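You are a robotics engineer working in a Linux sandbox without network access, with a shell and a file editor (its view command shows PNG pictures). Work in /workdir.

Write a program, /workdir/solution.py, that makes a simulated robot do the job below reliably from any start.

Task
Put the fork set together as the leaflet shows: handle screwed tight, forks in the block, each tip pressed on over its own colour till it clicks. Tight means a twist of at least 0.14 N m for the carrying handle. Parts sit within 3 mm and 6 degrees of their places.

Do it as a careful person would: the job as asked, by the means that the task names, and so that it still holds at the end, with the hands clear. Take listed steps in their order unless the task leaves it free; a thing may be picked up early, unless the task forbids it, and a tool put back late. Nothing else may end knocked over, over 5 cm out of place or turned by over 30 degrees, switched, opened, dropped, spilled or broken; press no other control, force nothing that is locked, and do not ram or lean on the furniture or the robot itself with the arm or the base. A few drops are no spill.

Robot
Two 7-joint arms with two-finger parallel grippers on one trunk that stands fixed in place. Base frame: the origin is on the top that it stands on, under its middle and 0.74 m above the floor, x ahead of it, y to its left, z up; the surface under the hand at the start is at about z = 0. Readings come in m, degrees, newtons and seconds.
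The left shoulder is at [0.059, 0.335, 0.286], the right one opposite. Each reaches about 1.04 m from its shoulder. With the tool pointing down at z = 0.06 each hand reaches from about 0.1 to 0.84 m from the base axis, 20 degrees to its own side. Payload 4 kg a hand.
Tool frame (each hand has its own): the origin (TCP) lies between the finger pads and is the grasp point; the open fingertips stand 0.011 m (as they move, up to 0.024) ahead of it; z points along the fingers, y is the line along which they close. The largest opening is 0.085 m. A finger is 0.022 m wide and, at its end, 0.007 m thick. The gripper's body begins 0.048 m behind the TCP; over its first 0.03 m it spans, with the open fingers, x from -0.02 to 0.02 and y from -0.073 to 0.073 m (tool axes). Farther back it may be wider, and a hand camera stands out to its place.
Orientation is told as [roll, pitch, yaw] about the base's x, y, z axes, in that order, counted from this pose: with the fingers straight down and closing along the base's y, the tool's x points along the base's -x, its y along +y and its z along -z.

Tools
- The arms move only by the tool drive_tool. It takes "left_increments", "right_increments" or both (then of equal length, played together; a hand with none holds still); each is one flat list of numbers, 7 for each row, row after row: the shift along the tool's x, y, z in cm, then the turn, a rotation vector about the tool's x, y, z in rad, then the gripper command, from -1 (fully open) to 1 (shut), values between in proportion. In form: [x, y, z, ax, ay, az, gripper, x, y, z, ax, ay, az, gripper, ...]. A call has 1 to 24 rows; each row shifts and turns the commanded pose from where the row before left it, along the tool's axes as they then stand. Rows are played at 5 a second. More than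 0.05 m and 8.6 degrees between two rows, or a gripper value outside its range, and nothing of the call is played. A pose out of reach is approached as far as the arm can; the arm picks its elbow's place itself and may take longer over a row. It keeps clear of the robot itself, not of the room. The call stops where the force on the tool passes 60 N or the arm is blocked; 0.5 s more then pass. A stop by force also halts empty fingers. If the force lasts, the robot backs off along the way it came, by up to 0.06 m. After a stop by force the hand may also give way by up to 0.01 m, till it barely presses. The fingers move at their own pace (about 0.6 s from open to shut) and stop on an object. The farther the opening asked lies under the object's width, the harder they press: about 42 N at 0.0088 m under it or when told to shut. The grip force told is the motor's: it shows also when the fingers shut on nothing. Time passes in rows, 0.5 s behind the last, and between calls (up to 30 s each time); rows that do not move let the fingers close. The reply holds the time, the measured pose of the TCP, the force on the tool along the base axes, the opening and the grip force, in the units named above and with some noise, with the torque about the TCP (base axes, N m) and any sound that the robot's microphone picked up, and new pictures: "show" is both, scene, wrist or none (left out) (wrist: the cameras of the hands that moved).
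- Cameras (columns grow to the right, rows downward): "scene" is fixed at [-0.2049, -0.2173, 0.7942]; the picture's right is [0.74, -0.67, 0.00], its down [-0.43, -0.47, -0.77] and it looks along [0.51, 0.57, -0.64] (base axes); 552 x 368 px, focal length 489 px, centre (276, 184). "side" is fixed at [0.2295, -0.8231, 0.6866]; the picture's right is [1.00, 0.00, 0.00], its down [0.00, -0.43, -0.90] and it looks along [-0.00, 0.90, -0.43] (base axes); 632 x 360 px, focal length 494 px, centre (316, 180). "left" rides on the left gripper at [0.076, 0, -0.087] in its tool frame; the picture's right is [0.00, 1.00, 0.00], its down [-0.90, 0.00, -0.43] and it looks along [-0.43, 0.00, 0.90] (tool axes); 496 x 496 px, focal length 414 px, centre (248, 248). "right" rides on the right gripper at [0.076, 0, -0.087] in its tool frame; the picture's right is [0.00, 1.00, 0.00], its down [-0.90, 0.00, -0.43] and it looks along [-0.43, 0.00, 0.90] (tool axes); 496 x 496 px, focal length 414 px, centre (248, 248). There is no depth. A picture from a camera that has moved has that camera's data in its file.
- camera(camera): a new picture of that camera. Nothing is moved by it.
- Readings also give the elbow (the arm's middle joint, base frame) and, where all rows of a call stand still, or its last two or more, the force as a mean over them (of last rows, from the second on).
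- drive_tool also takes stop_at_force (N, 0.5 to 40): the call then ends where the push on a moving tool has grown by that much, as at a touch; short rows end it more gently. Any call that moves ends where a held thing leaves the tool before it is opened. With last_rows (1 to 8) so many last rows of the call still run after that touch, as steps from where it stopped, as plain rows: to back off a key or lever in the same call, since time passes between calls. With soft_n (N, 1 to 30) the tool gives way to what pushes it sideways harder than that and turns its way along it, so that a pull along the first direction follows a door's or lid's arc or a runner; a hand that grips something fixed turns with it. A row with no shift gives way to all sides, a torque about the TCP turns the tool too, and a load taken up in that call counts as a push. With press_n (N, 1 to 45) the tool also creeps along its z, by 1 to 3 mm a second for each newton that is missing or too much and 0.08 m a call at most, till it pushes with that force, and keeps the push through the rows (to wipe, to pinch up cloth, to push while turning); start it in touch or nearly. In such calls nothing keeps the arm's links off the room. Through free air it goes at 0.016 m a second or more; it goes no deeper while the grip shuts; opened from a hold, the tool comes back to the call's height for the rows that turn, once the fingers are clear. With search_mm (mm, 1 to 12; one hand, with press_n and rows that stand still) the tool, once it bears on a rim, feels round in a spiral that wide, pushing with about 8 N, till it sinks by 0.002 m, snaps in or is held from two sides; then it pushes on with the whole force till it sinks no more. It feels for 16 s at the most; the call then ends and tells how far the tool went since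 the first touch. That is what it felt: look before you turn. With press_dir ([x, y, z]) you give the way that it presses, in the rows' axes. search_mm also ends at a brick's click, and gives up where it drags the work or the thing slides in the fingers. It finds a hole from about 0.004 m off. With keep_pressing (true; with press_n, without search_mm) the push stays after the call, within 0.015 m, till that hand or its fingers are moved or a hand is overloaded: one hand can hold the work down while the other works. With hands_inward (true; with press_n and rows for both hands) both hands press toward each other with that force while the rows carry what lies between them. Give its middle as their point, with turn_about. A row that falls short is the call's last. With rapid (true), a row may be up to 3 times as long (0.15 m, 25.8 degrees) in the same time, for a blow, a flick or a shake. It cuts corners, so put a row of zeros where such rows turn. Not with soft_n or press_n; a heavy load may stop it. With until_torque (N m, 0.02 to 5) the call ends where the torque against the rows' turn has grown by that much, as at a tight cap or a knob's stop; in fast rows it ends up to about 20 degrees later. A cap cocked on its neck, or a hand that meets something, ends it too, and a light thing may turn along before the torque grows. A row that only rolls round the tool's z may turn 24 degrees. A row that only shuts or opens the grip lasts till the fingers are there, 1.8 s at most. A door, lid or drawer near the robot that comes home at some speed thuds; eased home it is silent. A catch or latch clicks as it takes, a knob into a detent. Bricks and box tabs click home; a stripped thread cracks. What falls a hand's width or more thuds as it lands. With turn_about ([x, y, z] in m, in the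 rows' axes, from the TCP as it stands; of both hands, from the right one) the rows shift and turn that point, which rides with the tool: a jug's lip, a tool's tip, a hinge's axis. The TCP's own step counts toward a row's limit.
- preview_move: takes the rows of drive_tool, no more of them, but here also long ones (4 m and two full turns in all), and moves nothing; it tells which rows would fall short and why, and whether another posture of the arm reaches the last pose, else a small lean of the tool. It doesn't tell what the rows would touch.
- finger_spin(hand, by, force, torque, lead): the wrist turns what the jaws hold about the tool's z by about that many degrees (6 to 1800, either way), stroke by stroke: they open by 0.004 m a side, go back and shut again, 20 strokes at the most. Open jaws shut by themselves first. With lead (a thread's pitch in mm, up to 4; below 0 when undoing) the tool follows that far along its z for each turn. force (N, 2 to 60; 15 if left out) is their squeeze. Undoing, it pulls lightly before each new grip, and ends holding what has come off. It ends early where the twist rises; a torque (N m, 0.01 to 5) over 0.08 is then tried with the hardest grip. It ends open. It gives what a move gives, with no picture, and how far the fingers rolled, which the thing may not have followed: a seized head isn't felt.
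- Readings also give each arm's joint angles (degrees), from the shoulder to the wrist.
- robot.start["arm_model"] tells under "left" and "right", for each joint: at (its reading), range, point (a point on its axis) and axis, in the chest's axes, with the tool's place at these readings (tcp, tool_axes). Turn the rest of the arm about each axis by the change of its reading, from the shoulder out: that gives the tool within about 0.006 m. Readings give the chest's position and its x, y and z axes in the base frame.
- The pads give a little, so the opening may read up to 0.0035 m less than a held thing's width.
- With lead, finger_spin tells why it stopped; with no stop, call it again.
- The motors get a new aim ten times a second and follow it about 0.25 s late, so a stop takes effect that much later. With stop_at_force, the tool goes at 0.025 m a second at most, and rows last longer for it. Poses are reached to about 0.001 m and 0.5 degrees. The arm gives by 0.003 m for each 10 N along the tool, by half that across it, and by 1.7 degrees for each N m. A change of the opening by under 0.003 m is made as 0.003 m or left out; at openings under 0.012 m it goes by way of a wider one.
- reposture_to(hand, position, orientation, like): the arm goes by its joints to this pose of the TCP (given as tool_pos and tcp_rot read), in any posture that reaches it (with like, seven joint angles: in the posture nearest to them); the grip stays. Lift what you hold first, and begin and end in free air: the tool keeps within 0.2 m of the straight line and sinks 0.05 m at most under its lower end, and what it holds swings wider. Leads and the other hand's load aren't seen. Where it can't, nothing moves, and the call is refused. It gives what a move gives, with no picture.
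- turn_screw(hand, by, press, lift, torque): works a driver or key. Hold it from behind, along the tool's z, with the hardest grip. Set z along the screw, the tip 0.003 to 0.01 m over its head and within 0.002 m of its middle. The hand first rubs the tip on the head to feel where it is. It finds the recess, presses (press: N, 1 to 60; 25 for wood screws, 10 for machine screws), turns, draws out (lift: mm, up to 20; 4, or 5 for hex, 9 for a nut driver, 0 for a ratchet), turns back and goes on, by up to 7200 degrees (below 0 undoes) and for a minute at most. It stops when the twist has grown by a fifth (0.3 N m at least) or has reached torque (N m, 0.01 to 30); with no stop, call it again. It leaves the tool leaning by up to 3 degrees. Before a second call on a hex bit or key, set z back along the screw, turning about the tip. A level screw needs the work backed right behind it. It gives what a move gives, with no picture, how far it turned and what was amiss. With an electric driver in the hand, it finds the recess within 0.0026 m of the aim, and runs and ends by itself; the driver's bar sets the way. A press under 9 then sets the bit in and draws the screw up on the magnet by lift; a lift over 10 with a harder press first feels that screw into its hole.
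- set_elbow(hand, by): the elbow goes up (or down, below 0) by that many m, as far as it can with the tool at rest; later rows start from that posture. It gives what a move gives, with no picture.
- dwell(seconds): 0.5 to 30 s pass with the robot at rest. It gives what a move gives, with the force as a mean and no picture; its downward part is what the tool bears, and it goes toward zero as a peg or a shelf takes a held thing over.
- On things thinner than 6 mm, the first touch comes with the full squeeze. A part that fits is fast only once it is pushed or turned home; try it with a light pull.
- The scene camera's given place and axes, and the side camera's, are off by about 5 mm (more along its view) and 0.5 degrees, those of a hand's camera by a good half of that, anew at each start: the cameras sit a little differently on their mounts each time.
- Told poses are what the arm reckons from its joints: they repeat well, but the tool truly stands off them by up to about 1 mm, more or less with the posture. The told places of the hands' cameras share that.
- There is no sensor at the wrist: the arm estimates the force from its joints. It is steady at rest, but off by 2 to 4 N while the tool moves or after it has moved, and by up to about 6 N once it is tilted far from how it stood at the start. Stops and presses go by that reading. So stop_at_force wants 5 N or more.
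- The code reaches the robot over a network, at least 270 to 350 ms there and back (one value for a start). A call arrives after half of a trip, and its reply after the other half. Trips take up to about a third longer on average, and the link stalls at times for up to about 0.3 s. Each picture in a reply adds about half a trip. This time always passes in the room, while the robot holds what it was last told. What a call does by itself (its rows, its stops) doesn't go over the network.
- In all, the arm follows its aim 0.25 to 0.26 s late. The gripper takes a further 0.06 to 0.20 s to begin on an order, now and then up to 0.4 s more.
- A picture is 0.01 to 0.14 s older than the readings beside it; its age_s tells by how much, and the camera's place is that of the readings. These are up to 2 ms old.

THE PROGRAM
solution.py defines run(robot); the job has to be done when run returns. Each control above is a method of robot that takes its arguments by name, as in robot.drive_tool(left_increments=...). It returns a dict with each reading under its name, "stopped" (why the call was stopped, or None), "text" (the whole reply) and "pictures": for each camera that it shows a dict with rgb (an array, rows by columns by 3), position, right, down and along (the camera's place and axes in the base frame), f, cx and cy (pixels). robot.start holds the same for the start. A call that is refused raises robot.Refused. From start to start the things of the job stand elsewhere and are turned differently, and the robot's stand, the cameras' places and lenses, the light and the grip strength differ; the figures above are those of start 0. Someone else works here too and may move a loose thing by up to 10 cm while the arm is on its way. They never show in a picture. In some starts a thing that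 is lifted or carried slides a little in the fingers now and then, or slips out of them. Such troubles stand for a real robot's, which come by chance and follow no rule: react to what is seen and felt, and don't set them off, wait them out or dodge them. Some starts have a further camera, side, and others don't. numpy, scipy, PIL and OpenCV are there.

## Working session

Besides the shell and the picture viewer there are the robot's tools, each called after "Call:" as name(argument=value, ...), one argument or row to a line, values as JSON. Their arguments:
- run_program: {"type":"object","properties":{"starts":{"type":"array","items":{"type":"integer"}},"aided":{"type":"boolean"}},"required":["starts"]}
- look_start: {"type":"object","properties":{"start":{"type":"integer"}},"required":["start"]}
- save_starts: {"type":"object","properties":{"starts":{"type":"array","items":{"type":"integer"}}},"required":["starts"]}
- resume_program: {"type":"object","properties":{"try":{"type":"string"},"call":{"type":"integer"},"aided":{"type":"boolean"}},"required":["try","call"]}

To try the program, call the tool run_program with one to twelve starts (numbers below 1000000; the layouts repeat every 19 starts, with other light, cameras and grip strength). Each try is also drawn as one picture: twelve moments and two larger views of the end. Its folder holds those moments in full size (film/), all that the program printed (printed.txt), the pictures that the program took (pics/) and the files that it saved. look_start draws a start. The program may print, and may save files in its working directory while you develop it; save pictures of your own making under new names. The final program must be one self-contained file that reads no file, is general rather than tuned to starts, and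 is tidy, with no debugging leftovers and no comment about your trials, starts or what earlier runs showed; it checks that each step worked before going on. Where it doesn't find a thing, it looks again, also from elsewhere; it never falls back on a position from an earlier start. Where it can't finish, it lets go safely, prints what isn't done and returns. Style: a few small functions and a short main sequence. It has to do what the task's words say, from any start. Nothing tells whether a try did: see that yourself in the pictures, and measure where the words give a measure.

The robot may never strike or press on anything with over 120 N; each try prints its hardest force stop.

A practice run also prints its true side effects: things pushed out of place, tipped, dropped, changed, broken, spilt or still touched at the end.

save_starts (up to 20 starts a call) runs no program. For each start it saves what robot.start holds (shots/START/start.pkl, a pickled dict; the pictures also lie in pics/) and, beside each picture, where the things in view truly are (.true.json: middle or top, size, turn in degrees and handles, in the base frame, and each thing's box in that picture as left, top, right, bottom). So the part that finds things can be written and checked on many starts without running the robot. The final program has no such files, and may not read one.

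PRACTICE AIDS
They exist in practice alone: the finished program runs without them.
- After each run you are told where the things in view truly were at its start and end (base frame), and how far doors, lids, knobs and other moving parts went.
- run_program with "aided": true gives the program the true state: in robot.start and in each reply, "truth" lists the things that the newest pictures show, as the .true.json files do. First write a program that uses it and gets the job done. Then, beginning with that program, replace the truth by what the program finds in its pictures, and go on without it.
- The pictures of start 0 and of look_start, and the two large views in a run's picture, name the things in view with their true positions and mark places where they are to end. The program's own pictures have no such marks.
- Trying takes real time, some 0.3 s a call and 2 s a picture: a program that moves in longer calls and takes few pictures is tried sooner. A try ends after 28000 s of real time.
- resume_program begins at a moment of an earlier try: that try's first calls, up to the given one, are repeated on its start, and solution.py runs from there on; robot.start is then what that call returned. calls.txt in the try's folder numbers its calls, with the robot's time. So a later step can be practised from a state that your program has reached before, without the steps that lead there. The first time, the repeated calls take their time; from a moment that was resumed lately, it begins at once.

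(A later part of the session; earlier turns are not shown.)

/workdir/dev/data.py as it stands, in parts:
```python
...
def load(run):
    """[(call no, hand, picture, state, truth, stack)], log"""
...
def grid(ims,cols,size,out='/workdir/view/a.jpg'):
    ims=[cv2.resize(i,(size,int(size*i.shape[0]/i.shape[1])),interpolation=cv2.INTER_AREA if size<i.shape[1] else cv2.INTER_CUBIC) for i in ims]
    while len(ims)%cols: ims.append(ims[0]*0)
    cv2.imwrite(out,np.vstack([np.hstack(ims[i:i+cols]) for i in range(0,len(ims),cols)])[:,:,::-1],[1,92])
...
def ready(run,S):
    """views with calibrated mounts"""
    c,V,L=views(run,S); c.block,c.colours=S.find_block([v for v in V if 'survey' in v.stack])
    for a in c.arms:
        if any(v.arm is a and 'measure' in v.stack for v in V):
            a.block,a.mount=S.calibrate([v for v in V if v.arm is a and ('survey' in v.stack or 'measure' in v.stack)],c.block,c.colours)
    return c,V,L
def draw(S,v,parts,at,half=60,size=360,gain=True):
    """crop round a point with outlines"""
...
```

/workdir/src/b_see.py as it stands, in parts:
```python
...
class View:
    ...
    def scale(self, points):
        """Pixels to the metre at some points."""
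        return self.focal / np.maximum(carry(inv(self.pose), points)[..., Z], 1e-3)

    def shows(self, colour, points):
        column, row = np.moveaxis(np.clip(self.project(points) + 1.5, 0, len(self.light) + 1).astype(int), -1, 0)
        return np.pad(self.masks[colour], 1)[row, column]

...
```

```bash
cd /workdir && cat > dev/odd.py <<'E'
# print only the unusual lines of dbg.txt
import sys,re,glob,numpy as np
for d in sorted(glob.glob(f'/workdir/runs/{sys.argv[1]}*')):
    print('==',d.split('/')[-1]); last=''; k=0
    for l in open(d+'/dbg.txt'):
        l=l.rstrip(); nums=lambda s:np.array([float(x) for x in re.findall(r'-?\d+\.?\d*',s)])
        if 'fetched' in l: last=l; continue
        if 'in hand' in l:
            v=nums(l.split('axes)')[1])
            if np.abs(v[:3]).max()<1.6 and abs(v[3]-v[4])<2: continue
            l=l.replace('true-model (tool axes) ','')
        elif 'settle' in l:
            if 'err' in l and np.abs(nums(l.split('err')[1])[:3]).max()<1.6 and nums(l.split('err')[0])[-1]>.65: continue
            last=''
        elif l.startswith('   height 0 0') and abs(nums(l)[2])<2.5: continue
        elif 'HEARD snap' in l or 'press 35' in l and 'snap' in l or 'spin' in l or 'the twist at' in l or not l.strip() or l.startswith('  File') or 'Traceback' in l or 'DEVIATES' in l and nums(l.split('elbow')[1])[1]<6 and nums(l.split('elbow')[1])[0]<25: continue
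        if last: print(last); last=''
        print(re.sub(r'  +',' ',l)[:170])
E
python dev/odd.py 012
```

```text
== 012_start100
[48 t=98] settle handle [ 0.2034 -0.0963 0.016 ] 0.63 ('err', array([ 0.4, -0.3, 0. ]), -175.0, 90)
[93 t=307] fetched fork right lean -80 roll 10 gap 0.0131 30.6
 [99 t=317] in hand: [-0.3 0.4 4.3] tilt 3 0 gap 0.0128
 height 0 0 127.4 [ 1. -2.1 0.6]
 [105 t=324] in hand: [-0.7 -0.2 4.5] tilt 3 0 gap 0.0128
 height 1 0 127.6 [ 2.2 -1.5 1. ]
 [114 t=335] in hand: [-0.4 -0.1 4.1] tilt 3 0 gap 0.0128
 height -1 0 15.1 [ 4.1 -0.7 0.8]
[258 t=639] settle red tip [ 0.292 -0.0166 0.009 ] 0.63 ('err', array([0. , 0.4, 0. ]), 105.0, 0)
[266 t=651] fetched red tip left lean 0 roll 0 gap 0.0167 30.8
 [283] DEVIATES attempt/fit_tip/go/follow elbow 9 tcp 19.6 [-38. 19. 0. 85. -0. 76. -98.] [-38. 20. 0. 87. -0. 74. -97.]
[298 t=703] fetched yellow tip left lean -15 roll 0 gap 0.0167 31.3
 [316] DEVIATES attempt/fit_tip/go/follow elbow 10 tcp 19.5 [-48. 22. 9. 81. -3. 78. -38.] [-48. 23. 9. 82. -4. 76. -39.]
[329 t=755] fetched green tip left lean 0 roll 0 gap 0.0167 30.4
 [346] DEVIATES attempt/fit_tip/go/follow elbow 10 tcp 21.8 [-43. 25. -3. 75. 2. 79. -6.] [-42. 27. -4. 77. 1. 77. -6.]
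[359 t=803] fetched blue tip left lean -15 roll 0 gap 0.0167 30.6
 [377] DEVIATES attempt/fit_tip/go/follow elbow 8 tcp 21.5 [-58. 38. 12. 54. -7. 88. -58.] [-58. 39. 12. 56. -7. 86. -58.]
[390 t=856] fetched white tip left lean 15 roll 0 gap 0.0167 30.9
 [407] DEVIATES attempt/fit_tip/go/follow elbow 6 tcp 21.5 [-55. 43. -1. 44. 1. 93. -5.] [-55. 44. -1. 46. 1. 91. -5.]
[420 t=906] fetched purple tip left lean -15 roll 0 gap 0.0167 30.6
 [437] DEVIATES attempt/fit_tip/go/follow elbow 4 tcp 21.5 [-53. 51. -15. 30. 12. 100. 49.] [-53. 51. -15. 33. 12. 98. 49.]
cpu 43 calls 444 pics 56
== 012_start101
[165 t=459] settle fork [0.2902 0.2946 0.03 ] 0.73 ('err', array([-2.8, 0.6, 0. ]), -106.0, 90)
[173 t=471] fetched fork left lean 70 roll 0 gap 0.0132 38.0
 [175 t=472] in hand: [ 2.8 -0.1 -0.8] tilt 90 90 gap 0.0132
 [183 t=488] in hand: [ 2.6 0.1 -0.6] tilt 0 0 gap 0.0132
 height 0 0 -3.2 [-1.1 1.8 3. ]
[193 t=514] settle fork [0.3013 0.3337 0.03 ] 0.78 ('err', array([-2.7, 0.7, 0. ]), -106.0, 90)
[201 t=526] fetched fork left lean 70 roll 0 gap 0.0132 37.5
 [203 t=527] in hand: [ 1.9 -0.6 -1.3] tilt 90 90 gap 0.0132
 [207 t=537] in hand: [ 2.3 -0.2 -0.9] tilt 0 0 gap 0.0132
 height 0 0 -3.2 [-0.5 3. 6.6]
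[217 t=565] settle fork [0.3127 0.3734 0.03 ] 0.78 ('err', array([-2.3, 0.4, 0. ]), -106.0, 90)
[225 t=577] fetched fork left lean 60 roll 0 gap 0.0132 38.5
 [227 t=578] in hand: [ 2. 0.1 -0.9] tilt 90 90 gap 0.0132
 [231 t=588] in hand: [ 3. 0.3 -1.1] tilt 0 0 gap 0.0132
 height 0 0 -3.3 [-1.4 0.8 2.5]
[251 t=631] fetched red tip left lean 15 roll 0 gap 0.0164 37.6
 [268] DEVIATES attempt/fit_tip/go/follow elbow 9 tcp 19.8 [-41. 19. 4. 86. -1. 76. -27.] [-41. 20. 4. 88. -2. 74. -26.]
[281 t=681] fetched yellow tip left lean 0 roll 0 gap 0.0168 38.3
 [298] DEVIATES attempt/fit_tip/go/follow elbow 7 tcp 19.3 [-39. 22. -4. 81. 1. 77. -3.] [-39. 23. -4. 83. 1. 75. -3.]
[311 t=729] fetched green tip left lean 0 roll 0 gap 0.0168 37.6
 [329] DEVIATES attempt/fit_tip/go/follow elbow 7 tcp 20.1 [-39. 25. -9. 75. 4. 79. 2.] [-39. 26. -9. 78. 4. 77. 2.]
[342 t=779] fetched blue tip left lean 0 roll 0 gap 0.0168 37.5
 [359] DEVIATES attempt/fit_tip/go/follow elbow 10 tcp 21.9 [-48. 38. -11. 54. 7. 88. -7.] [-48. 39. -11. 56. 7. 87. -7.]
TROUBLE the white tip is not in the hand
[416 t=915] fetched white tip left lean 15 roll 0 gap 0.0168 38.2
 [435] DEVIATES attempt/fit_tip/go/follow elbow 8 tcp 21.8 [-54. 43. -2. 44. 1. 93. -6.] [-54. 44. -2. 46. 1. 91. -5.]
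[476 t=1018] fetched purple tip right lean -15 roll 0 gap 0.0168 38.0
 [493] DEVIATES attempt/fit_tip/go/follow elbow 7 tcp 17.7 [ 39. 10. -21. 98. 4. 73. -52.] [ 39. 11. -20. 100. 4. 70. -52.]
cpu 46 calls 507 pics 67
== 012_start102
[73 t=158] settle handle [0.2856 0.3104 0.016 ] 0.71 ('err', array([-0.4, -1.6, 0. ]), 66.0, 90)
[133 t=394] settle fork [0.2543 0.6234 0.03 ] 0.66 ('err', array([-3.7, 0.4, 0. ]), -104.0, 90)
[141 t=406] fetched fork left lean 60 roll 0 gap 0.0132 42.0
 [143 t=407] in hand: [ 3.9 -0.9 -1.4] tilt 90 90 gap 0.0132
 [148 t=420] in hand: [ 2.7 0.4 -2.2] tilt 0 0 gap 0.0132
 height 0 0 -3.8 [-0.3 3.8 4.7]
[159 t=446] settle fork [0.2646 0.663 0.03 ] 0.72 ('err', array([-3.4, 0. , 0. ]), -104.0, 90)
[167 t=458] fetched fork left lean 60 roll 0 gap 0.0132 42.0
 [169 t=459] in hand: [ 3.1 -1.1 -1.6] tilt 91 90 gap 0.0132
 [174 t=469] in hand: [ 2.6 -0.4 -2. ] tilt 0 0 gap 0.0132
 height 0 0 -4.1 [ 0.7 2.5 -0.4]
[185 t=495] settle fork [0.2744 0.702 0.03 ] 0.76 ('err', array([-2.6, -0. , 0. ]), -104.0, 90)
[193 t=507] fetched fork left lean 60 roll 0 gap 0.0132 41.5
 [195 t=508] in hand: [ 3. -0.7 -1.7] tilt 90 90 gap 0.0132
 [199 t=520] in hand: [ 3.6 0.2 -1.5] tilt 0 0 gap 0.0132
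 height 0 0 -3.9 [-1. 1. 6.3]
[271 t=668] fetched red tip left lean 0 roll 0 gap 0.0167 41.7
 [276 t=676] in hand: [-2. -0.6 -0.2] tilt 1 0 gap 0.0167
 [288] DEVIATES attempt/fit_tip/go/follow elbow 10 tcp 17.7 [ 5. 10. 19. 97. -3. 73. 35.] [ 5. 12. 18. 99. -4. 71. 35.]
[303 t=718] fetched yellow tip left lean -30 roll 0 gap 0.0167 42.2
 [320] DEVIATES attempt/fit_tip/go/follow elbow 6 tcp 17.4 [17. 8. -3. 99. 0. 73. -5.] [ 17. 9. -3. 101. 1. 70. -5.]
[333 t=770] fetched green tip left lean 0 roll 0 gap 0.0167 41.8
 [351] DEVIATES attempt/fit_tip/go/follow elbow 8 tcp 17.4 [ 6. 7. 4. 100. -1. 72. -30.] [ 5. 8. 4. 102. -0. 70. -30.]
[367 t=826] fetched blue tip right lean 15 roll 0 gap 0.0167 42.1
 [389] DEVIATES attempt/fit_tip/go/follow elbow 8 tcp 18.1 [ -4. 7. -6. 100. 1. 72. -10.] [ -4. 8. -6. 103. 1. 70. -10.]
[433 t=946] fetched white tip right lean 30 roll 0 gap 0.0167 41.7
 [436 t=952.6] attempt/fit_tip/set_down/travel/follow STOP stopped in row 19 (right hand): the held thing left the tool; the commanded pose is now the measured one HEARD 
TROUBLE the white tip slipped out of the hand
No picture of x = 0.22, y = 0.32: the right arm has no free way
No picture of x = 0.43, y = 0.32: the right arm has no free way
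No picture of x = 0.43, y = 0.59: the right arm has no free way
No picture of x = 0.22, y = 0.59: the right arm has no free way
No picture of x = 0.22, y = 0.05: the right arm has no free way
No picture of x = 0.43, y = 0.05: the right arm has no free way
No picture of x = 0.22, y = 0.32: the right arm has no free way
[511 t=1101] settle white tip [0.4963 0.0038 0.009 ] 0.17 ('err', array([ 113.3, -251.2, -150. ]), -110.0, 180)
TROUBLE the white tip has moved
No picture of x = 0.22, y = 0.32: the right arm has no free way
No picture of x = 0.43, y = 0.32: the right arm has no free way
TROUBLE no loose white tip is in sight
 globals().get('_scenario', _run)(_Proxy(robot))
 ~~~~~~~~~~~~~~~~~~~~~~~~~~~~~~~~^^^^^^^^^^^^^^^
 attempt(fit_tip, cell, hole)
 ~~~~~~~^^^^^^^^^^^^^^^^^^^^^
 raise RuntimeError("gave up")
RuntimeError: gave up
cpu 49 calls 637 pics 107
== 012_start103
[161 t=464] fetched fork left lean 70 roll 0 gap 0.0132 43.9
 [163 t=465] in hand: [ 2. 0.4 -0.8] tilt 90 90 gap 0.0132
 [167 t=474] in hand: [ 1.7 0.9 -0.5] tilt 0 0 gap 0.0132
[292 t=749] fetched red tip left lean -30 roll 0 gap 0.0168 43.8
 [309] DEVIATES attempt/fit_tip/go/follow elbow 8 tcp 16.8 [21. 10. -0. 97. 0. 73. -9.] [21. 11. 0. 99. -0. 71. -9.]
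[322 t=802] fetched yellow tip left lean -30 roll 0 gap 0.0168 43.8
 [339] DEVIATES attempt/fit_tip/go/follow elbow 8 tcp 16.7 [19. 9. -5. 99. 1. 73. 4.] [ 19. 10. -4. 101. 1. 70. 4.]
[354 t=857] fetched green tip left lean -30 roll 0 gap 0.0168 43.3
 [371] DEVIATES attempt/fit_tip/go/follow elbow 7 tcp 14.8 [ -7. 8. 19. 100. -3. 72. 12.] [ -7. 9. 19. 102. -3. 70. 13.]
[384 t=912] fetched blue tip left lean 0 roll 0 gap 0.0168 43.4
 [399] DEVIATES attempt/fit_tip/go/follow elbow 7 tcp 16.9 [-17. 8. 10. 100. -1. 72. 3.] [-17. 9. 10. 102. -1. 70. 3.]
[415 t=969] fetched white tip right lean 15 roll 0 gap 0.0165 44.0
 [435] DEVIATES attempt/fit_tip/go/follow elbow 7 tcp 17.6 [-8. 9. -8. 99. 1. 73. -6.] [ -8. 10. -8. 101. 1. 70. -6.]
[451 t=1040] fetched purple tip right lean -15 roll 0 gap 0.0168 43.4
 [469] DEVIATES attempt/fit_tip/go/follow elbow 5 tcp 21.3 [ 54. 51. 15. 28. -12. 101. -59.] [ 54. 52. 14. 31. -11. 99. -58.]
 [470] DEVIATES attempt/fit_tip/go/follow elbow 3 tcp 6.2 [ 54. 51. 14. 28. -11. 101. -59.] [ 54. 52. 14. 29. -11. 101. -59.]
cpu 36 calls 478 pics 64
== 012_start104
[54 t=112] settle handle [0.2701 0.085 0.016 ] 0.61 ('err', array([1.1, 1. , 0. ]), -125.0, 90)
[62 t=124] fetched handle left lean 70 roll 0 gap 0.0096 37.4
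 [69 t=137] in hand: [1.8 0.1 0.1] tilt 0 0 gap 0.0096
[121 t=370] settle fork [0.381 0.2292 0.03 ] 0.74 ('err', array([-2. , 1.2, 0. ]), -94.0, 90)
[129 t=383] fetched fork left lean 70 roll 0 gap 0.0133 37.7
 [131 t=384] in hand: [ 1.7 0.5 -0.8] tilt 90 90 gap 0.0133
 [136 t=396] in hand: [ 1.6 -0.1 -0.4] tilt 0 0 gap 0.0133
[201 t=547] settle fork [0.3924 0.3532 0.03 ] 0.68 ('err', array([1.4, 2.2, 0. ]), -94.0, 90)
TROUBLE the fork is not in the hand
[306 t=767] fetched red tip left lean 15 roll 0 gap 0.0166 38.1
 [311 t=775] in hand: [0. 0.5 0.1] tilt 4 0 gap 0.0166
 [323] DEVIATES attempt/fit_tip/go/follow elbow 10 tcp 20.3 [-40. 18. 3. 87. -1. 75. 43.] [-40. 19. 3. 89. -1. 73. 43.]
[336 t=816] fetched yellow tip left lean 0 roll 0 gap 0.0166 37.7
 [353] DEVIATES attempt/fit_tip/go/follow elbow 10 tcp 21.0 [-43. 21. 2. 82. -1. 77. 29.] [-43. 23. 1. 84. -1. 75. 29.]
[366 t=866] fetched green tip left lean 0 roll 0 gap 0.0163 37.8
 [383] DEVIATES attempt/fit_tip/go/follow elbow 10 tcp 21.3 [-48. 25. 5. 77. -2. 79. 17.] [-48. 26. 5. 78. -2. 77. 16.]
[397 t=921] fetched blue tip left lean 15 roll 0 gap 0.0166 38.1
 [414] DEVIATES attempt/fit_tip/go/follow elbow 8 tcp 21.3 [-54. 37. 2. 56. -1. 87. 8.] [-54. 38. 2. 58. -2. 85. 8.]
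[427 t=970] fetched white tip left lean -15 roll 0 gap 0.0166 37.8
 [444] DEVIATES attempt/fit_tip/go/follow elbow 6 tcp 21.5 [-52. 43. -9. 46. 6. 92. 62.] [-51. 43. -9. 48. 6. 90. 62.]
 [445] DEVIATES attempt/fit_tip/go/follow elbow 5 tcp 6.0 [-52. 43. -9. 46. 6. 92. 62.] [-52. 43. -9. 45. 6. 93. 62.]
[452 t=1018] settle purple tip [0.1841 0.2009 0.009 ] 0.63 ('err', array([0.1, 0.9, 0. ]), 173.0, 0)
[460 t=1030] fetched purple tip right lean 0 roll 0 gap 0.0166 38.0
 [477] DEVIATES attempt/fit_tip/go/follow elbow 9 tcp 16.9 [25. 10. -3. 98. 1. 73. -9.] [ 25. 11. -3. 100. 1. 71. -9.]
cpu 44 calls 491 pics 61
== 012_start105
[45 t=99] settle handle [ 0.5203 -0.5661 0.016 ] 0.19 ('err', array([ 251.3, -272.1, 0. ]), -77.0, 90)
TROUBLE the handle has moved
[83 t=168] fetched handle right lean -80 roll -20 gap 0.0096 37.6
 height 0 0 3.7 [ 1.9 -0.1 2.9]
[113 t=346] settle fork [0.3456 0.154 0.03 ] 0.72 ('err', array([-2.4, 0. , 0. ]), -92.0, 90)
[121 t=357] fetched fork left lean 70 roll 10 gap 0.0131 38.3
 [123 t=358] in hand: [ 2.3 0.3 -1.1] tilt 90 90 gap 0.0131
 height 0 0 -2.7 [-1.7 1.2 0.4]
[139 t=396] settle fork [0.3474 0.1957 0.03 ] 0.77 ('err', array([-1.6, 0.7, 0. ]), -92.0, 90)
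[147 t=407] fetched fork left lean 70 roll 0 gap 0.0131 38.2
 [154 t=419] in hand: [ 2. -0.4 -0.3] tilt 0 0 gap 0.0131
 height 0 0 -2.7 [-1.7 1.4 2.9]
[165 t=448] settle fork [0.3463 0.2368 0.03 ] 0.69 ('err', array([-4.7, 0.8, 0. ]), -92.0, 90)
[173 t=459] fetched fork left lean 60 roll 0 gap 0.0131 37.7
 [175 t=460] in hand: [ 3.9 0.5 -2.4] tilt 90 90 gap 0.0131
 [180 t=471] in hand: [ 3.4 -0. -2.4] tilt 0 0 gap 0.0131
 height 0 0 -5.3 [-0.6 -1.1 1.3]
[191 t=498] settle fork [0.3502 0.279 0.03 ] 0.72 ('err', array([-1.8, 1. , 0. ]), -92.0, 90)
[199 t=510] fetched fork left lean 70 roll 0 gap 0.0131 37.6
 [201 t=511] in hand: [ 1.9 0.1 -0.6] tilt 90 90 gap 0.0131
 [206 t=522] in hand: [ 1.6 0.6 -0.7] tilt 0 0 gap 0.0131
[217 t=550] settle fork [0.3515 0.3197 0.03 ] 0.72 ('err', array([-2.5, -0.3, 0. ]), -92.0, 90)
[224 t=560] fetched fork left lean 70 roll 0 gap 0.0131 38.1
 [226 t=561] in hand: [ 2.7 0.7 -0.5] tilt 90 90 gap 0.0131
 height 0 0 -2.8 [-1.1 2.1 1.5]
[243 t=605] settle fork [0.3523 0.362 0.03 ] 0.73 ('err', array([-2.7, 0. , 0. ]), -91.0, 90)
[251 t=617] fetched fork left lean 60 roll 0 gap 0.0131 37.5
 [253 t=618] in hand: [ 2. -0.2 -1.1] tilt 90 90 gap 0.0131
 [257 t=628] in hand: [ 2.1 0.2 -1.8] tilt 0 0 gap 0.0131
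 height 0 0 -3.2 [-1.2 1.3 2.9]
[278 t=671] fetched red tip left lean -15 roll 0 gap 0.0168 37.8
 [295] DEVIATES attempt/fit_tip/go/follow elbow 11 tcp 20.1 [-43. 18. 7. 86. -2. 76. 54.] [-42. 20. 6. 88. -2. 74. 54.]
TROUBLE the yellow tip is not in the hand
 the right arm has no free way
[342 t=783] fetched yellow tip right lean -15 roll 0 gap 0.0168 37.9
 [360] DEVIATES attempt/fit_tip/go/follow elbow 8 tcp 20.7 [ 54. 28. -13. 72. 6. 81. 42.] [ 54. 29. -13. 74. 6. 79. 41.]
[377 t=845] fetched green tip left lean 0 roll 0 gap 0.0168 37.7
 [380 t=848.9] attempt/fit_tip/set_down/travel/follow STOP stopped in row 7 (left hand): the held thing left the tool; the commanded pose is now the measured one HEARD th
TROUBLE the green tip slipped out of the hand
[408 t=908] settle green tip [ 0.3833 -0.3443 0.009 ] 0.45 ('err', array([2.3, 0.7, 1. ]), 136.0, 90)
TROUBLE the green tip has moved
[433 t=955] settle green tip [ 0.3833 -0.3444 0.009 ] 0.45 ('err', array([2.3, 0.6, 1. ]), 136.0, 90)
TROUBLE the green tip has moved
 globals().get('_scenario', _run)(_Proxy(robot))
 ~~~~~~~~~~~~~~~~~~~~~~~~~~~~~~~~^^^^^^^^^^^^^^^
 attempt(fit_tip, cell, hole)
 ~~~~~~~^^^^^^^^^^^^^^^^^^^^^
 raise RuntimeError("gave up")
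RuntimeError: gave up
cpu 53 calls 460 pics 77
== 012_start106
[206 t=539] settle fork [0.3229 0.6077 0.03 ] 0.77 ('err', array([-2.1, -0.3, 0. ]), -83.0, 90)
[214 t=551] fetched fork left lean 70 roll 0 gap 0.0133 41.1
 [216 t=552] in hand: [ 1.7 -0.5 -0.5] tilt 90 90 gap 0.0133
[272 t=677] fetched red tip right lean 30 roll 0 gap 0.0168 40.8
 [293] DEVIATES attempt/fit_tip/go/follow elbow 7 tcp 15.2 [ 13. 0. -7. 108. 0. 72. 6.] [ 13. 1. -7. 110. 0. 69. 6.]
[305 t=739] fetched yellow tip left lean -15 roll 0 gap 0.0168 40.6
 [322] DEVIATES attempt/fit_tip/go/follow elbow 6 tcp 15.4 [ 11. -0. -12. 108. -0. 72. 9.] [ 11. 1. -12. 111. -0. 69. 9.]
[337 t=794] fetched green tip left lean -15 roll 0 gap 0.0168 40.8
 [340 t=797.9] attempt/fit_tip/set_down/travel/follow STOP stopped in row 9 (left hand): the held thing left the tool; the commanded pose is now the measured one HEARD th
TROUBLE the green tip slipped out of the hand
No picture of x = 0.22, y = 0.32: the right arm has no free way
No picture of x = 0.22, y = 0.32: the right arm has no free way
No picture of x = 0.43, y = 0.32: the right arm has no free way
TROUBLE no loose green tip is in sight
TROUBLE no loose green tip is in sight
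 [528] DEVIATES attempt/scan/look/travel/follow elbow 35 tcp 0.9 [ 11. -45. -3. 125. -5. 80. 9.] [ 18. -45. -4. 124. -8. 81. 15.]
 globals().get('_scenario', _run)(_Proxy(robot))
 ~~~~~~~~~~~~~~~~~~~~~~~~~~~~~~~~^^^^^^^^^^^^^^^
 attempt(fit_tip, cell, hole)
 ~~~~~~~^^^^^^^^^^^^^^^^^^^^^
 raise RuntimeError("gave up")
RuntimeError: gave up
cpu 42 calls 557 pics 98
== 012_start107
[54 t=116] fetched handle left lean -80 roll 0 gap 0.0097 37.9
 [59 t=124] in hand: [-1.8 1.6 -2.4] tilt 1 0 gap 0.0097
 height 0 0 6.5 [-2.2 -0.1 0.8]
 [65 t=132] in hand: [-2. 1.5 -1.7] tilt 1 0 gap 0.0097
 height 1 0 5.1 [-2.7 -0.7 -0.7]
 [74 t=143] in hand: [-2. 1.5 -2.5] tilt 0 0 gap 0.0097
 height -1 0 6.4 [-1.6 -1.3 0.5]
 [83 t=154] in hand: [-2.1 1.1 -1.7] tilt 1 0 gap 0.0097
 height 0 1 6.4 [-0.8 -0.9 0.4]
 [92 t=166] in hand: [-2.1 1.5 -2. ] tilt 1 0 gap 0.0097
 height 0 -1 6.5 [-1.3 -0.4 0.5]
 [101 t=177] in hand: [-2.1 0.9 -1.8] tilt 1 0 gap 0.0097
 height 2 0 6.3 [-3.8 -1.5 -0.2]
 [110 t=188] in hand: [-2.1 1.4 -2. ] tilt 0 0 gap 0.0097
 height -2 0 6.4 [-2. -0.8 -0.1]
 [119 t=200] in hand: [-2.1 1.2 -1.6] tilt 0 0 gap 0.0097
 height 3 0 6.4 [-1.4 -1.5 1.7]
 [128 t=211] in hand: [-2.1 0.9 -1.8] tilt 0 0 gap 0.0097
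 height -3 0 6.1 [-0.6 1. 0.3]
 [137 t=222] in hand: [-2.3 1.2 -2.5] tilt 0 0 gap 0.0097
 globals().get('_scenario', _run)(_Proxy(robot))
 ~~~~~~~~~~~~~~~~~~~~~~~~~~~~~~~~^^^^^^^^^^^^^^^
 attempt(fit_handle, cell)
 ~~~~~~~^^^^^^^^^^^^^^^^^^
 return step(cell, *arguments)
 set_down(cell, arm, held, shift(z=0.004))
 ~~~~~~~~^^^^^^^^^^^^^^^^^^^^^^^^^^^^^^^^^
 raise RuntimeError("not seated")
RuntimeError: not seated
cpu 16 calls 141 pics 24
== 012_start108
[162 t=457] settle fork [0.334 0.2704 0.03 ] 0.8 ('err', array([-2. , -0.6, 0. ]), -88.0, 90)
[170 t=469] fetched fork left lean 70 roll 0 gap 0.0132 35.6
 [172 t=470] in hand: [ 2.2 0.4 -0.9] tilt 90 90 gap 0.0132
 [177 t=483] in hand: [ 2.4 0.6 -1.9] tilt 0 0 gap 0.0132
 height 0 0 -3.0 [ 0.3 -2.4 1.5]
[189 t=513] settle fork [0.3333 0.3103 0.03 ] 0.76 ('err', array([-1.7, -0.7, 0. ]), -88.0, 90)
[197 t=524] fetched fork left lean 70 roll 0 gap 0.0132 35.2
 [204 t=536] in hand: [ 1.6 -0.1 -1.2] tilt 1 0 gap 0.0132
[215 t=565] settle fork [0.3317 0.3496 0.03 ] 0.58 ('err', array([-1.3, -0.4, 0. ]), -89.0, 90)
[223 t=577] fetched fork left lean 60 roll 0 gap 0.0132 34.7
 [229 t=589] in hand: [ 1.8 0.6 -1.7] tilt 0 0 gap 0.0132
[243 t=621] settle red tip [ 0.1655 -0.1015 0.009 ] 0.43 ('err', array([ 0.5, -0.5, 0. ]), -132.0, 0)
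TROUBLE the red tip has moved
[273 t=682] settle red tip [ 0.1655 -0.1019 0.009 ] 0.57 ('err', array([ 0.5, -0.9, 0. ]), -132.0, 0)
[281 t=694] fetched red tip left lean 0 roll 0 gap 0.0168 34.6
 [298] DEVIATES attempt/fit_tip/go/follow elbow 11 tcp 19.4 [-32. 19. -9. 86. 3. 76. -61.] [-32. 20. -8. 87. 3. 74. -61.]
[311 t=742] fetched yellow tip left lean 0 roll 0 gap 0.0164 34.2
 [328] DEVIATES attempt/fit_tip/go/follow elbow 8 tcp 20.5 [-43. 22. 3. 81. -1. 77. -81.] [-43. 23. 3. 83. -1. 75. -81.]
[341 t=790] fetched green tip left lean 0 roll 0 gap 0.0168 34.7
 [358] DEVIATES attempt/fit_tip/go/follow elbow 8 tcp 20.8 [-47. 25. 4. 75. -2. 79. -74.] [-47. 26. 3. 77. -2. 77. -73.]
[363 t=827] settle blue tip [ 0.2897 -0.037 0.009 ] 0.58 ('err', array([1.7, 0. , 0. ]), -142.0, 0)
[371 t=839] fetched blue tip left lean 0 roll 0 gap 0.0164 34.1
 [388] DEVIATES attempt/fit_tip/go/follow elbow 7 tcp 21.1 [-54. 38. 3. 54. -2. 88. -82.] [-54. 39. 3. 56. -2. 86. -82.]
[401 t=887] fetched white tip left lean -15 roll 0 gap 0.0168 34.0
 [418] DEVIATES attempt/fit_tip/go/follow elbow 5 tcp 21.0 [-55. 43. 1. 44. -1. 93. -75.] [-55. 44. 1. 46. -1. 91. -75.]
[431 t=936] fetched purple tip left lean -15 roll 0 gap 0.0168 34.4
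 [447] DEVIATES attempt/fit_tip/go/follow elbow 8 tcp 21.0 [-57. 51. 2. 30. -2. 100. -77.] [-58. 52. 2. 31. -2. 99. -76.]
 [448] DEVIATES attempt/fit_tip/go/follow elbow 1 tcp 7.4 [-57. 51. 2. 30. -2. 100. -76.] [-57. 51. 2. 31. -2. 99. -76.]
cpu 45 calls 454 pics 61
== 012_start109
[65 t=138] settle handle [0.2172 0.1313 0.016 ] 0.69 ('err', array([ 1.2, -1.7, 0. ]), 92.0, 90)
[73 t=150] fetched handle right lean 80 roll 0 gap 0.0096 40.7
 [80 t=163] in hand: [ 1.9 -0.2 -0.3] tilt 0 0 gap 0.0096
[211 t=547] fetched fork left lean -70 roll 0 gap 0.0132 40.6
 [218 t=564] in hand: [-0.8 -0.4 5.9] tilt 3 0 gap 0.0127
 height 0 0 128.9 [0.5 1.2 5.3]
 [224 t=570] in hand: [-0.6 -0.2 6.9] tilt 3 0 gap 0.0127
 height 1 0 128.6 [1.4 2.7 4. ]
 [233 t=581] in hand: [-0.7 -0.2 6.6] tilt 4 0 gap 0.0127
 height -1 0 128.4 [0.6 0.9 2.8]
 [242 t=591] in hand: [-0.5 -0.4 5.7] tilt 4 0 gap 0.0127
 height 0 1 128.4 [0.8 1.9 4.4]
 [251 t=601] in hand: [-0.9 -0.2 6.2] tilt 3 0 gap 0.0127
 height 0 -1 128.4 [0.9 1.5 3.7]
 [260 t=612] in hand: [-0.6 0.1 5.9] tilt 4 0 gap 0.0127
 height 2 0 128.6 [0.8 2.4 3.7]
 [269 t=622] in hand: [-0.5 -0.2 6. ] tilt 3 0 gap 0.0127
 height -2 0 33.2 [2.2 1.1 3.6]
[291 t=666] fetched fork left lean -70 roll 0 gap 0.0127 40.4
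 [299 t=683] in hand: [ 1.9 -0.1 2.9] tilt 1 0 gap 0.0127
 height 0 0 2.5 [-0.3 1.4 3.1]
[325 t=737] fetched red tip right lean -30 roll 0 gap 0.0168 40.3
 [343] DEVIATES attempt/fit_tip/go/follow elbow 8 tcp 15.5 [ -0. -0. 6. 108. 0. 72. 6.] [ -0. 1. 6. 110. -0. 70. 6.]
[361 t=806] fetched yellow tip right lean 15 roll 0 gap 0.0168 40.3
 [372] DEVIATES attempt/fit_tip/set_down/feel/follow elbow 3 tcp 6.5 [65. 50. 1. 40. 0. 75. -4.] [65. 50. 1. 40. 0. 75. -4.]
 [374] DEVIATES attempt/fit_tip/set_down/follow elbow 3 tcp 6.7 [65. 48. 1. 34. 0. 82. -4.] [65. 48. 1. 35. 0. 82. -4.]
 [384] DEVIATES attempt/fit_tip/go/follow elbow 7 tcp 15.5 [ -3. -0. 2. 109. 0. 72. -1.] [ -3. 1. 2. 111. 0. 69. -2.]
[403 t=885] fetched green tip right lean -15 roll 0 gap 0.0168 40.7
 [423] DEVIATES attempt/fit_tip/go/follow elbow 9 tcp 15.5 [ -7. 0. -2. 108. 0. 72. 1.] [ -7. 1. -2. 110. 0. 70. 1.]
[436 t=943] fetched blue tip left lean -15 roll 0 gap 0.0168 40.7
 [453] DEVIATES attempt/fit_tip/go/follow elbow 7 tcp 17.2 [-24. 5. -4. 103. 0. 72. -18.] [-24. 6. -4. 105. 0. 69. -18.]
[468 t=1002] fetched white tip right lean 15 roll 0 gap 0.0168 40.9
 [485] DEVIATES attempt/fit_tip/go/follow elbow 10 tcp 20.9 [ 63. 36. -10. 58. 6. 86. -5.] [63. 37. -9. 60. 6. 85. -5.]
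[490 t=1038] settle purple tip [0.2686 0.0622 0.009 ] 0.63 ('err', array([0.6, 0.2, 0. ]), -75.0, 0)
[498 t=1049] fetched purple tip right lean 0 roll 0 gap 0.0168 41.3
 [515] DEVIATES attempt/fit_tip/go/follow elbow 9 tcp 21.1 [ 58. 31. -4. 67. 2. 83. -15.] [ 58. 32. -3. 69. 2. 81. -15.]
cpu 37 calls 529 pics 62
```

```bash
cd /workdir && cat > dev/calls.py <<'E'
import sys,pickle,glob,numpy as np
L=pickle.load(open(glob.glob(f'/workdir/runs/{sys.argv[1]}')[0]+'/log.pkl','rb'))
for n,name,k,r,stack in L:
    if int(sys.argv[2])<=n<=int(sys.argv[3]):
        h=k.get('hand') or k.get('camera') or ('left' if 'left_increments' in k else 'right')
        if name=='camera':
            print(n,'cam',h,[(t['centre'],t['yaw'],t['tilt']) for t in r.get('truth') or [] if len(sys.argv)>4 and sys.argv[4] in t['name']]); continue
        print(n,r['t'],stack[-22:],h[0],len(k.get(h+'_increments',[]))//7,r[h+'_tool_pos'],np.round(r[h+'_tcp_rot']).astype(int),r[h+'_wrist_force'],r[h+'_finger_gap'],r[h+'_gripper_force'],(r['stopped'] or '')[:50],r.get('heard') or '')
E
grep -B2 -A2 "TROUBLE the .* not in" runs/012_start10[145]/dbg.txt | cut -c1-150 | grep -v DEVI; python dev/calls.py 012_start101 365 373 white;  python dev/calls.py 012_start104 203 209; python dev/calls.py 012_start105 375 380 "green fork";python dev/calls.py 012_start106 335 340 "green fork"; python dev/calls.py 012_start102 432 436 "white fork"; python dev/calls.py 012_start100 90 99 xx; python dev/calls.py 012_start109 208 218 xx
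```

```text
runs/012_start101/dbg.txt-[364 t=816] settle white tip [ 0.2871 -0.2256  0.009 ] 0.9 ('err', array([-0.9,  0.4,  0. ]), 148.0, 0)
runs/012_start101/dbg.txt:TROUBLE the white tip is not in the hand
runs/012_start101/dbg.txt-[408 t=903] settle white tip [ 0.2858 -0.2962  0.009 ] 1.0 ('err', array([-1.2, -0.2,  0. ]), 152.0, 0)
runs/012_start101/dbg.txt-[416 t=915] fetched white tip left lean 15 roll 0 gap 0.0168 38.2
--
runs/012_start104/dbg.txt-   height 0 0 -0.9 [-2.4 -2.1 -2.6]
runs/012_start104/dbg.txt-[201 t=547] settle fork [0.3924 0.3532 0.03  ] 0.68 ('err', array([1.4, 2.2, 0. ]), -94.0, 90)
runs/012_start104/dbg.txt:TROUBLE the fork is not in the hand
runs/012_start104/dbg.txt-[237 t=622] settle fork [0.3916 0.3555 0.03  ] 0.82 ('err', array([0.6, 0.5, 0. ]), -93.0, 90)
runs/012_start104/dbg.txt-[245 t=634] fetched fork right lean -80 roll 30 gap 0.0133 38.6
--
runs/012_start105/dbg.txt-[300 t=707] settle yellow tip [ 0.2203 -0.0475  0.009 ] 1.0 ('err', array([0.3, 0.5, 0. ]), -9.0, 0)
runs/012_start105/dbg.txt:TROUBLE the yellow tip is not in the hand
runs/012_start105/dbg.txt-   the right arm has no free way
runs/012_start105/dbg.txt-[334 t=772] settle yellow tip [ 0.1804 -0.0961  0.009 ] 0.75 ('err', array([0.4, 0.9, 0. ]), -2.0, 0)
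365 818.5 it_tip/fetch/go/follow l 3 [0.2867, -0.2261, 0.0566] [  0   0 121] [0.9, 0.6, 0.3] 0.0308 0.1  
366 819.7 it_tip/fetch/go/follow l 2 [0.2876, -0.2248, 0.0573] [  0   0 121] [0.5, 0.4, 0.4] 0.0308 0.0  
367 821.0 it_tip/fetch/go/follow l 2 [0.2867, -0.226, 0.0564] [  0   0 121] [0.8, 1.0, 1.2] 0.0308 0.1  
368 823.2 _tip/fetch/feel/follow l 4 [0.2868, -0.2261, 0.0275] [  0   0 121] [0.7, 0.7, 1.1] 0.0308 0.0  
369 824.7 mpt/fit_tip/fetch/jaws l 1 [0.2868, -0.2262, 0.0277] [  0   0 121] [0.7, 0.6, 1.2] 0.0 30.2  
370 826.1 it_tip/fetch/go/follow l 3 [0.2876, -0.2249, 0.0666] [  0   0 122] [-1.0, 1.7, 0.8] 0.0 30.4  
371 827.4 it_tip/fetch/go/follow l 2 [0.2875, -0.2264, 0.0671] [  0   0 121] [-0.6, 1.1, 0.4] 0.0 30.2  
372 828.6 it_tip/fetch/go/follow l 2 [0.2867, -0.2254, 0.0671] [  0   0 121] [-0.3, 0.9, 0.6] 0.0 30.4  
373 832.6 can/look/travel/follow l 13 [0.2471, 0.0754, 0.2515] [-20  -6 175] [0.8, -1.2, 0.3] 0.03 0.1  
203 550.2 t_fork/fetch/go/follow l 2 [0.4665, 0.3108, 0.0612] [50  7  4] [-1.2, -2.7, -1.0] 0.0278 0.0  
204 551.4 t_fork/fetch/go/follow l 2 [0.4655, 0.3112, 0.0612] [50  7  4] [-0.5, -3.2, -1.5] 0.0278 0.1  
205 553.5 fork/fetch/feel/follow l 5 [0.4638, 0.326, 0.0501] [50  6  4] [-0.4, -2.6, -0.1] 0.0278 0.2 stopped in row 4 (left hand): the force on the too 
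206 555.0 pt/fit_fork/fetch/jaws l 1 [0.4639, 0.3256, 0.0487] [50  6  4] [-0.1, -3.6, -1.4] 0.0 27.2  
207 556.4 t_fork/fetch/go/follow l 3 [0.4642, 0.3185, 0.0747] [50  7  4] [0.0, -3.5, -2.8] 0.0 26.6  
208 557.7 t_fork/fetch/go/follow l 2 [0.4642, 0.3186, 0.0745] [50  7  4] [0.0, -3.6, -2.7] 0.0 27.3  
209 559.0 t_fork/fetch/go/follow l 2 [0.4647, 0.3191, 0.0755] [51  6  4] [0.3, -3.0, -2.1] 0.0 26.9  
375 842.7 it_tip/fetch/go/follow l 3 [0.342, -0.276, 0.0671] [ 0  0 70] [-0.9, 1.2, -0.9] 0.0168 37.5  
376 843.9 it_tip/fetch/go/follow l 2 [0.3432, -0.2757, 0.067] [ 0  0 69] [-2.0, 1.0, -0.6] 0.0168 37.5  
377 845.1 it_tip/fetch/go/follow l 2 [0.3423, -0.2759, 0.0669] [ 0  0 69] [-1.8, 0.7, -0.4] 0.0168 37.7  
378 846.1 /fit_tip/set_down/snap l 1 [0.3423, -0.2759, 0.067] [ 0  0 69] [-1.8, 0.7, -0.3] 0.0168 37.9  
379 cam left [([0.342, -0.277, 0.049], 11.0, 0)]
380 848.9 set_down/travel/follow l 24 [0.4202, -0.3098, 0.1953] [-13  13  69] [-2.0, 1.5, -0.1] 0.0 29.9 stopped in row 7 (left hand): the held thing left  thud
335 790.9 it_tip/fetch/go/follow l 3 [0.1322, -0.0149, 0.0689] [  0 -15 110] [0.2, -0.3, -2.2] 0.0168 40.7  
336 792.2 it_tip/fetch/go/follow l 2 [0.1332, -0.0146, 0.0687] [  0 -15 109] [-0.1, 0.8, -1.4] 0.0168 41.4  
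337 793.5 it_tip/fetch/go/follow l 2 [0.1332, -0.0145, 0.0687] [  0 -15 110] [0.2, 0.3, -2.7] 0.0168 40.8  
338 794.5 /fit_tip/set_down/snap l 1 [0.1332, -0.0146, 0.0687] [  0 -15 110] [0.2, 0.2, -2.6] 0.0168 41.2  
339 cam left [([0.131, -0.009, 0.048], 142.0, 0)]
340 797.9 set_down/travel/follow l 24 [0.3471, 0.0207, 0.2156] [-12 -14 102] [1.1, -0.8, 0.5] 0.0 32.9 stopped in row 9 (left hand): the held thing left  thud
432 945.1 it_tip/fetch/go/follow r 3 [0.1595, 0.3384, 0.0644] [  0  30 -33] [1.1, 1.2, 2.4] 0.0167 41.7  
433 946.3 it_tip/fetch/go/follow r 2 [0.1597, 0.3384, 0.0648] [  0  30 -33] [1.2, 1.2, 2.4] 0.0167 41.7  
434 947.4 /fit_tip/set_down/snap r 1 [0.1597, 0.3384, 0.0648] [  0  30 -33] [1.2, 1.2, 2.4] 0.0167 41.6  
435 cam right [([0.152, 0.343, 0.046], 143.0, 0)]
436 952.6 set_down/travel/follow r 22 [0.4016, 0.2394, 0.3187] [  1  30 -78] [0.7, 2.7, 1.1] 0.0 33.5 stopped in row 19 (right hand): the held thing lef thud
90 302.3 t_fork/fetch/go/follow r 2 [0.4606, 0.1821, 0.0691] [10 10 -1] [-0.4, 1.7, -2.6] 0.0275 0.0  
91 304.6 fork/fetch/feel/follow r 5 [0.4561, 0.1866, 0.0394] [10 10 -1] [0.8, 1.3, -0.7] 0.0275 0.2  
92 305.8 pt/fit_fork/fetch/jaws r 1 [0.4561, 0.1866, 0.0396] [10  9 -1] [-0.2, 1.1, -0.7] 0.0131 30.9  
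93 307.2 t_fork/fetch/go/follow r 3 [0.4595, 0.1837, 0.0793] [10 10 -1] [-1.9, 2.2, -1.8] 0.0131 30.6  
94 308.3 fit_fork/set_down/snap r 1 [0.4594, 0.1837, 0.0791] [10 10 -1] [-1.9, 2.3, -1.9] 0.0131 31.0  
95 cam right []
96 314.8 set_down/travel/follow r 24 [0.397, -0.0069, 0.3735] [  0 -80 -20] [0.8, 0.7, -0.8] 0.0128 30.9  
97 316.2 set_down/travel/follow r 3 [0.3969, -0.0065, 0.3436] [ -1 -80 -20] [2.4, -0.7, 1.1] 0.0128 30.9  
98 317.2 fit_fork/set_down/snap r 1 [0.3969, -0.0065, 0.3438] [  0 -80 -20] [2.4, -0.6, 0.8] 0.0128 30.8  
99 cam right []
208 543.5 pt/fit_fork/fetch/jaws l 1 [0.4301, 0.6243, 0.04] [ 0 20 -1] [0.2, -1.3, 1.5] 0.0132 40.7  
209 544.9 t_fork/fetch/go/follow l 3 [0.4371, 0.6245, 0.0776] [ 0 20 -1] [-0.2, -0.9, -0.3] 0.0132 41.2  
210 546.1 t_fork/fetch/go/follow l 2 [0.4372, 0.6245, 0.0777] [ 0 20 -1] [-0.3, -0.9, -0.3] 0.0132 41.2  
211 547.3 t_fork/fetch/go/follow l 2 [0.4369, 0.6244, 0.0787] [ 0 20 -1] [-1.1, -1.2, -0.9] 0.0132 40.6  
212 548.2 fit_fork/set_down/snap l 1 [0.4369, 0.6243, 0.0786] [ 0 20 -1] [-1.1, -1.2, -0.6] 0.0132 41.1  
213 cam left []
214 554.1 set_down/travel/follow l 22 [0.529, 0.3832, 0.489] [  -7   45 -129] [0.6, 1.2, 2.1] 0.0132 40.3  
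215 557.1 _down/travel/reposture l 0 [0.3576, 0.1559, 0.3859] [-31  14 172] [0.8, 0.2, 1.0] 0.0127 40.7  
216 562.5 set_down/travel/follow l 23 [0.3488, 0.1354, 0.3473] [  0 -70  40] [0.1, 3.2, 3.5] 0.0127 40.9  
217 563.5 fit_fork/set_down/snap l 1 [0.3488, 0.1355, 0.3473] [  0 -70  40] [0.4, 3.1, 3.4] 0.0127 40.5  
218 cam left []
```

```bash
cd /workdir && cat > /tmp/a6.py <<'E'
import sys,time; sys.path[:0]=['/workdir/dev']
from data import *; import sol as S
ims=[]
for s,col,n0 in ((102,'white',436),(105,'green',380),(106,'green',340)):
    c,V,L=ready(f'012_start{s}',S); o=[]
    for v in V:
        t=[t for t in v.truth or [] if t['name']==col+' fork tip']
        if v.n>n0 and t and v.shows('open',np.array([t[0]['centre']]))[0]: o.append((v.scale(np.array([t[0]['centre']]))[0],v,t[0]))
    o.sort(key=lambda x:-x[0]); print(s,o[0][2],len(o))
    for sc,v,t in o[:12:2][:6]: ims.append(draw(S,v,[],t['centre'],sc*.035,250))
    while len(ims)%6: ims.append(ims[0]*0)
for s in (108,100):
    c,V,L=ready(f'012_start{s}',S)
    for v in [v for v in V if 'fit_tip/fetch/snap' in v.stack][:6]:
        t=min((t for t in v.truth if 'tip' in t['name']),key=lambda t:np.linalg.norm(t['centre']-v.tool[:3,3])); ims.append(draw(S,v,[],t['centre'],50,250))
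grid(ims,6,250)
E
python /tmp/a6.py
```

```text
102 {'name': 'white fork tip', 'centre': [0.383, 0.255, 0.159], 'size': [0.017, 0.017, 0.018], 'yaw': -110.0, 'tilt': 180, 'foot_top_z': [0.15, 0.168]} 10
105 {'name': 'green fork tip', 'centre': [0.381, -0.345, 0.008], 'size': [0.017, 0.017, 0.018], 'yaw': 136.0, 'tilt': 90, 'foot_top_z': [-0.002, 0.019]} 8
106 {'name': 'green fork tip', 'centre': [0.356, -0.095, 0.02], 'size': [0.017, 0.017, 0.018], 'yaw': 11.0, 'tilt': 90, 'foot_top_z': [0.01, 0.031]} 28
```

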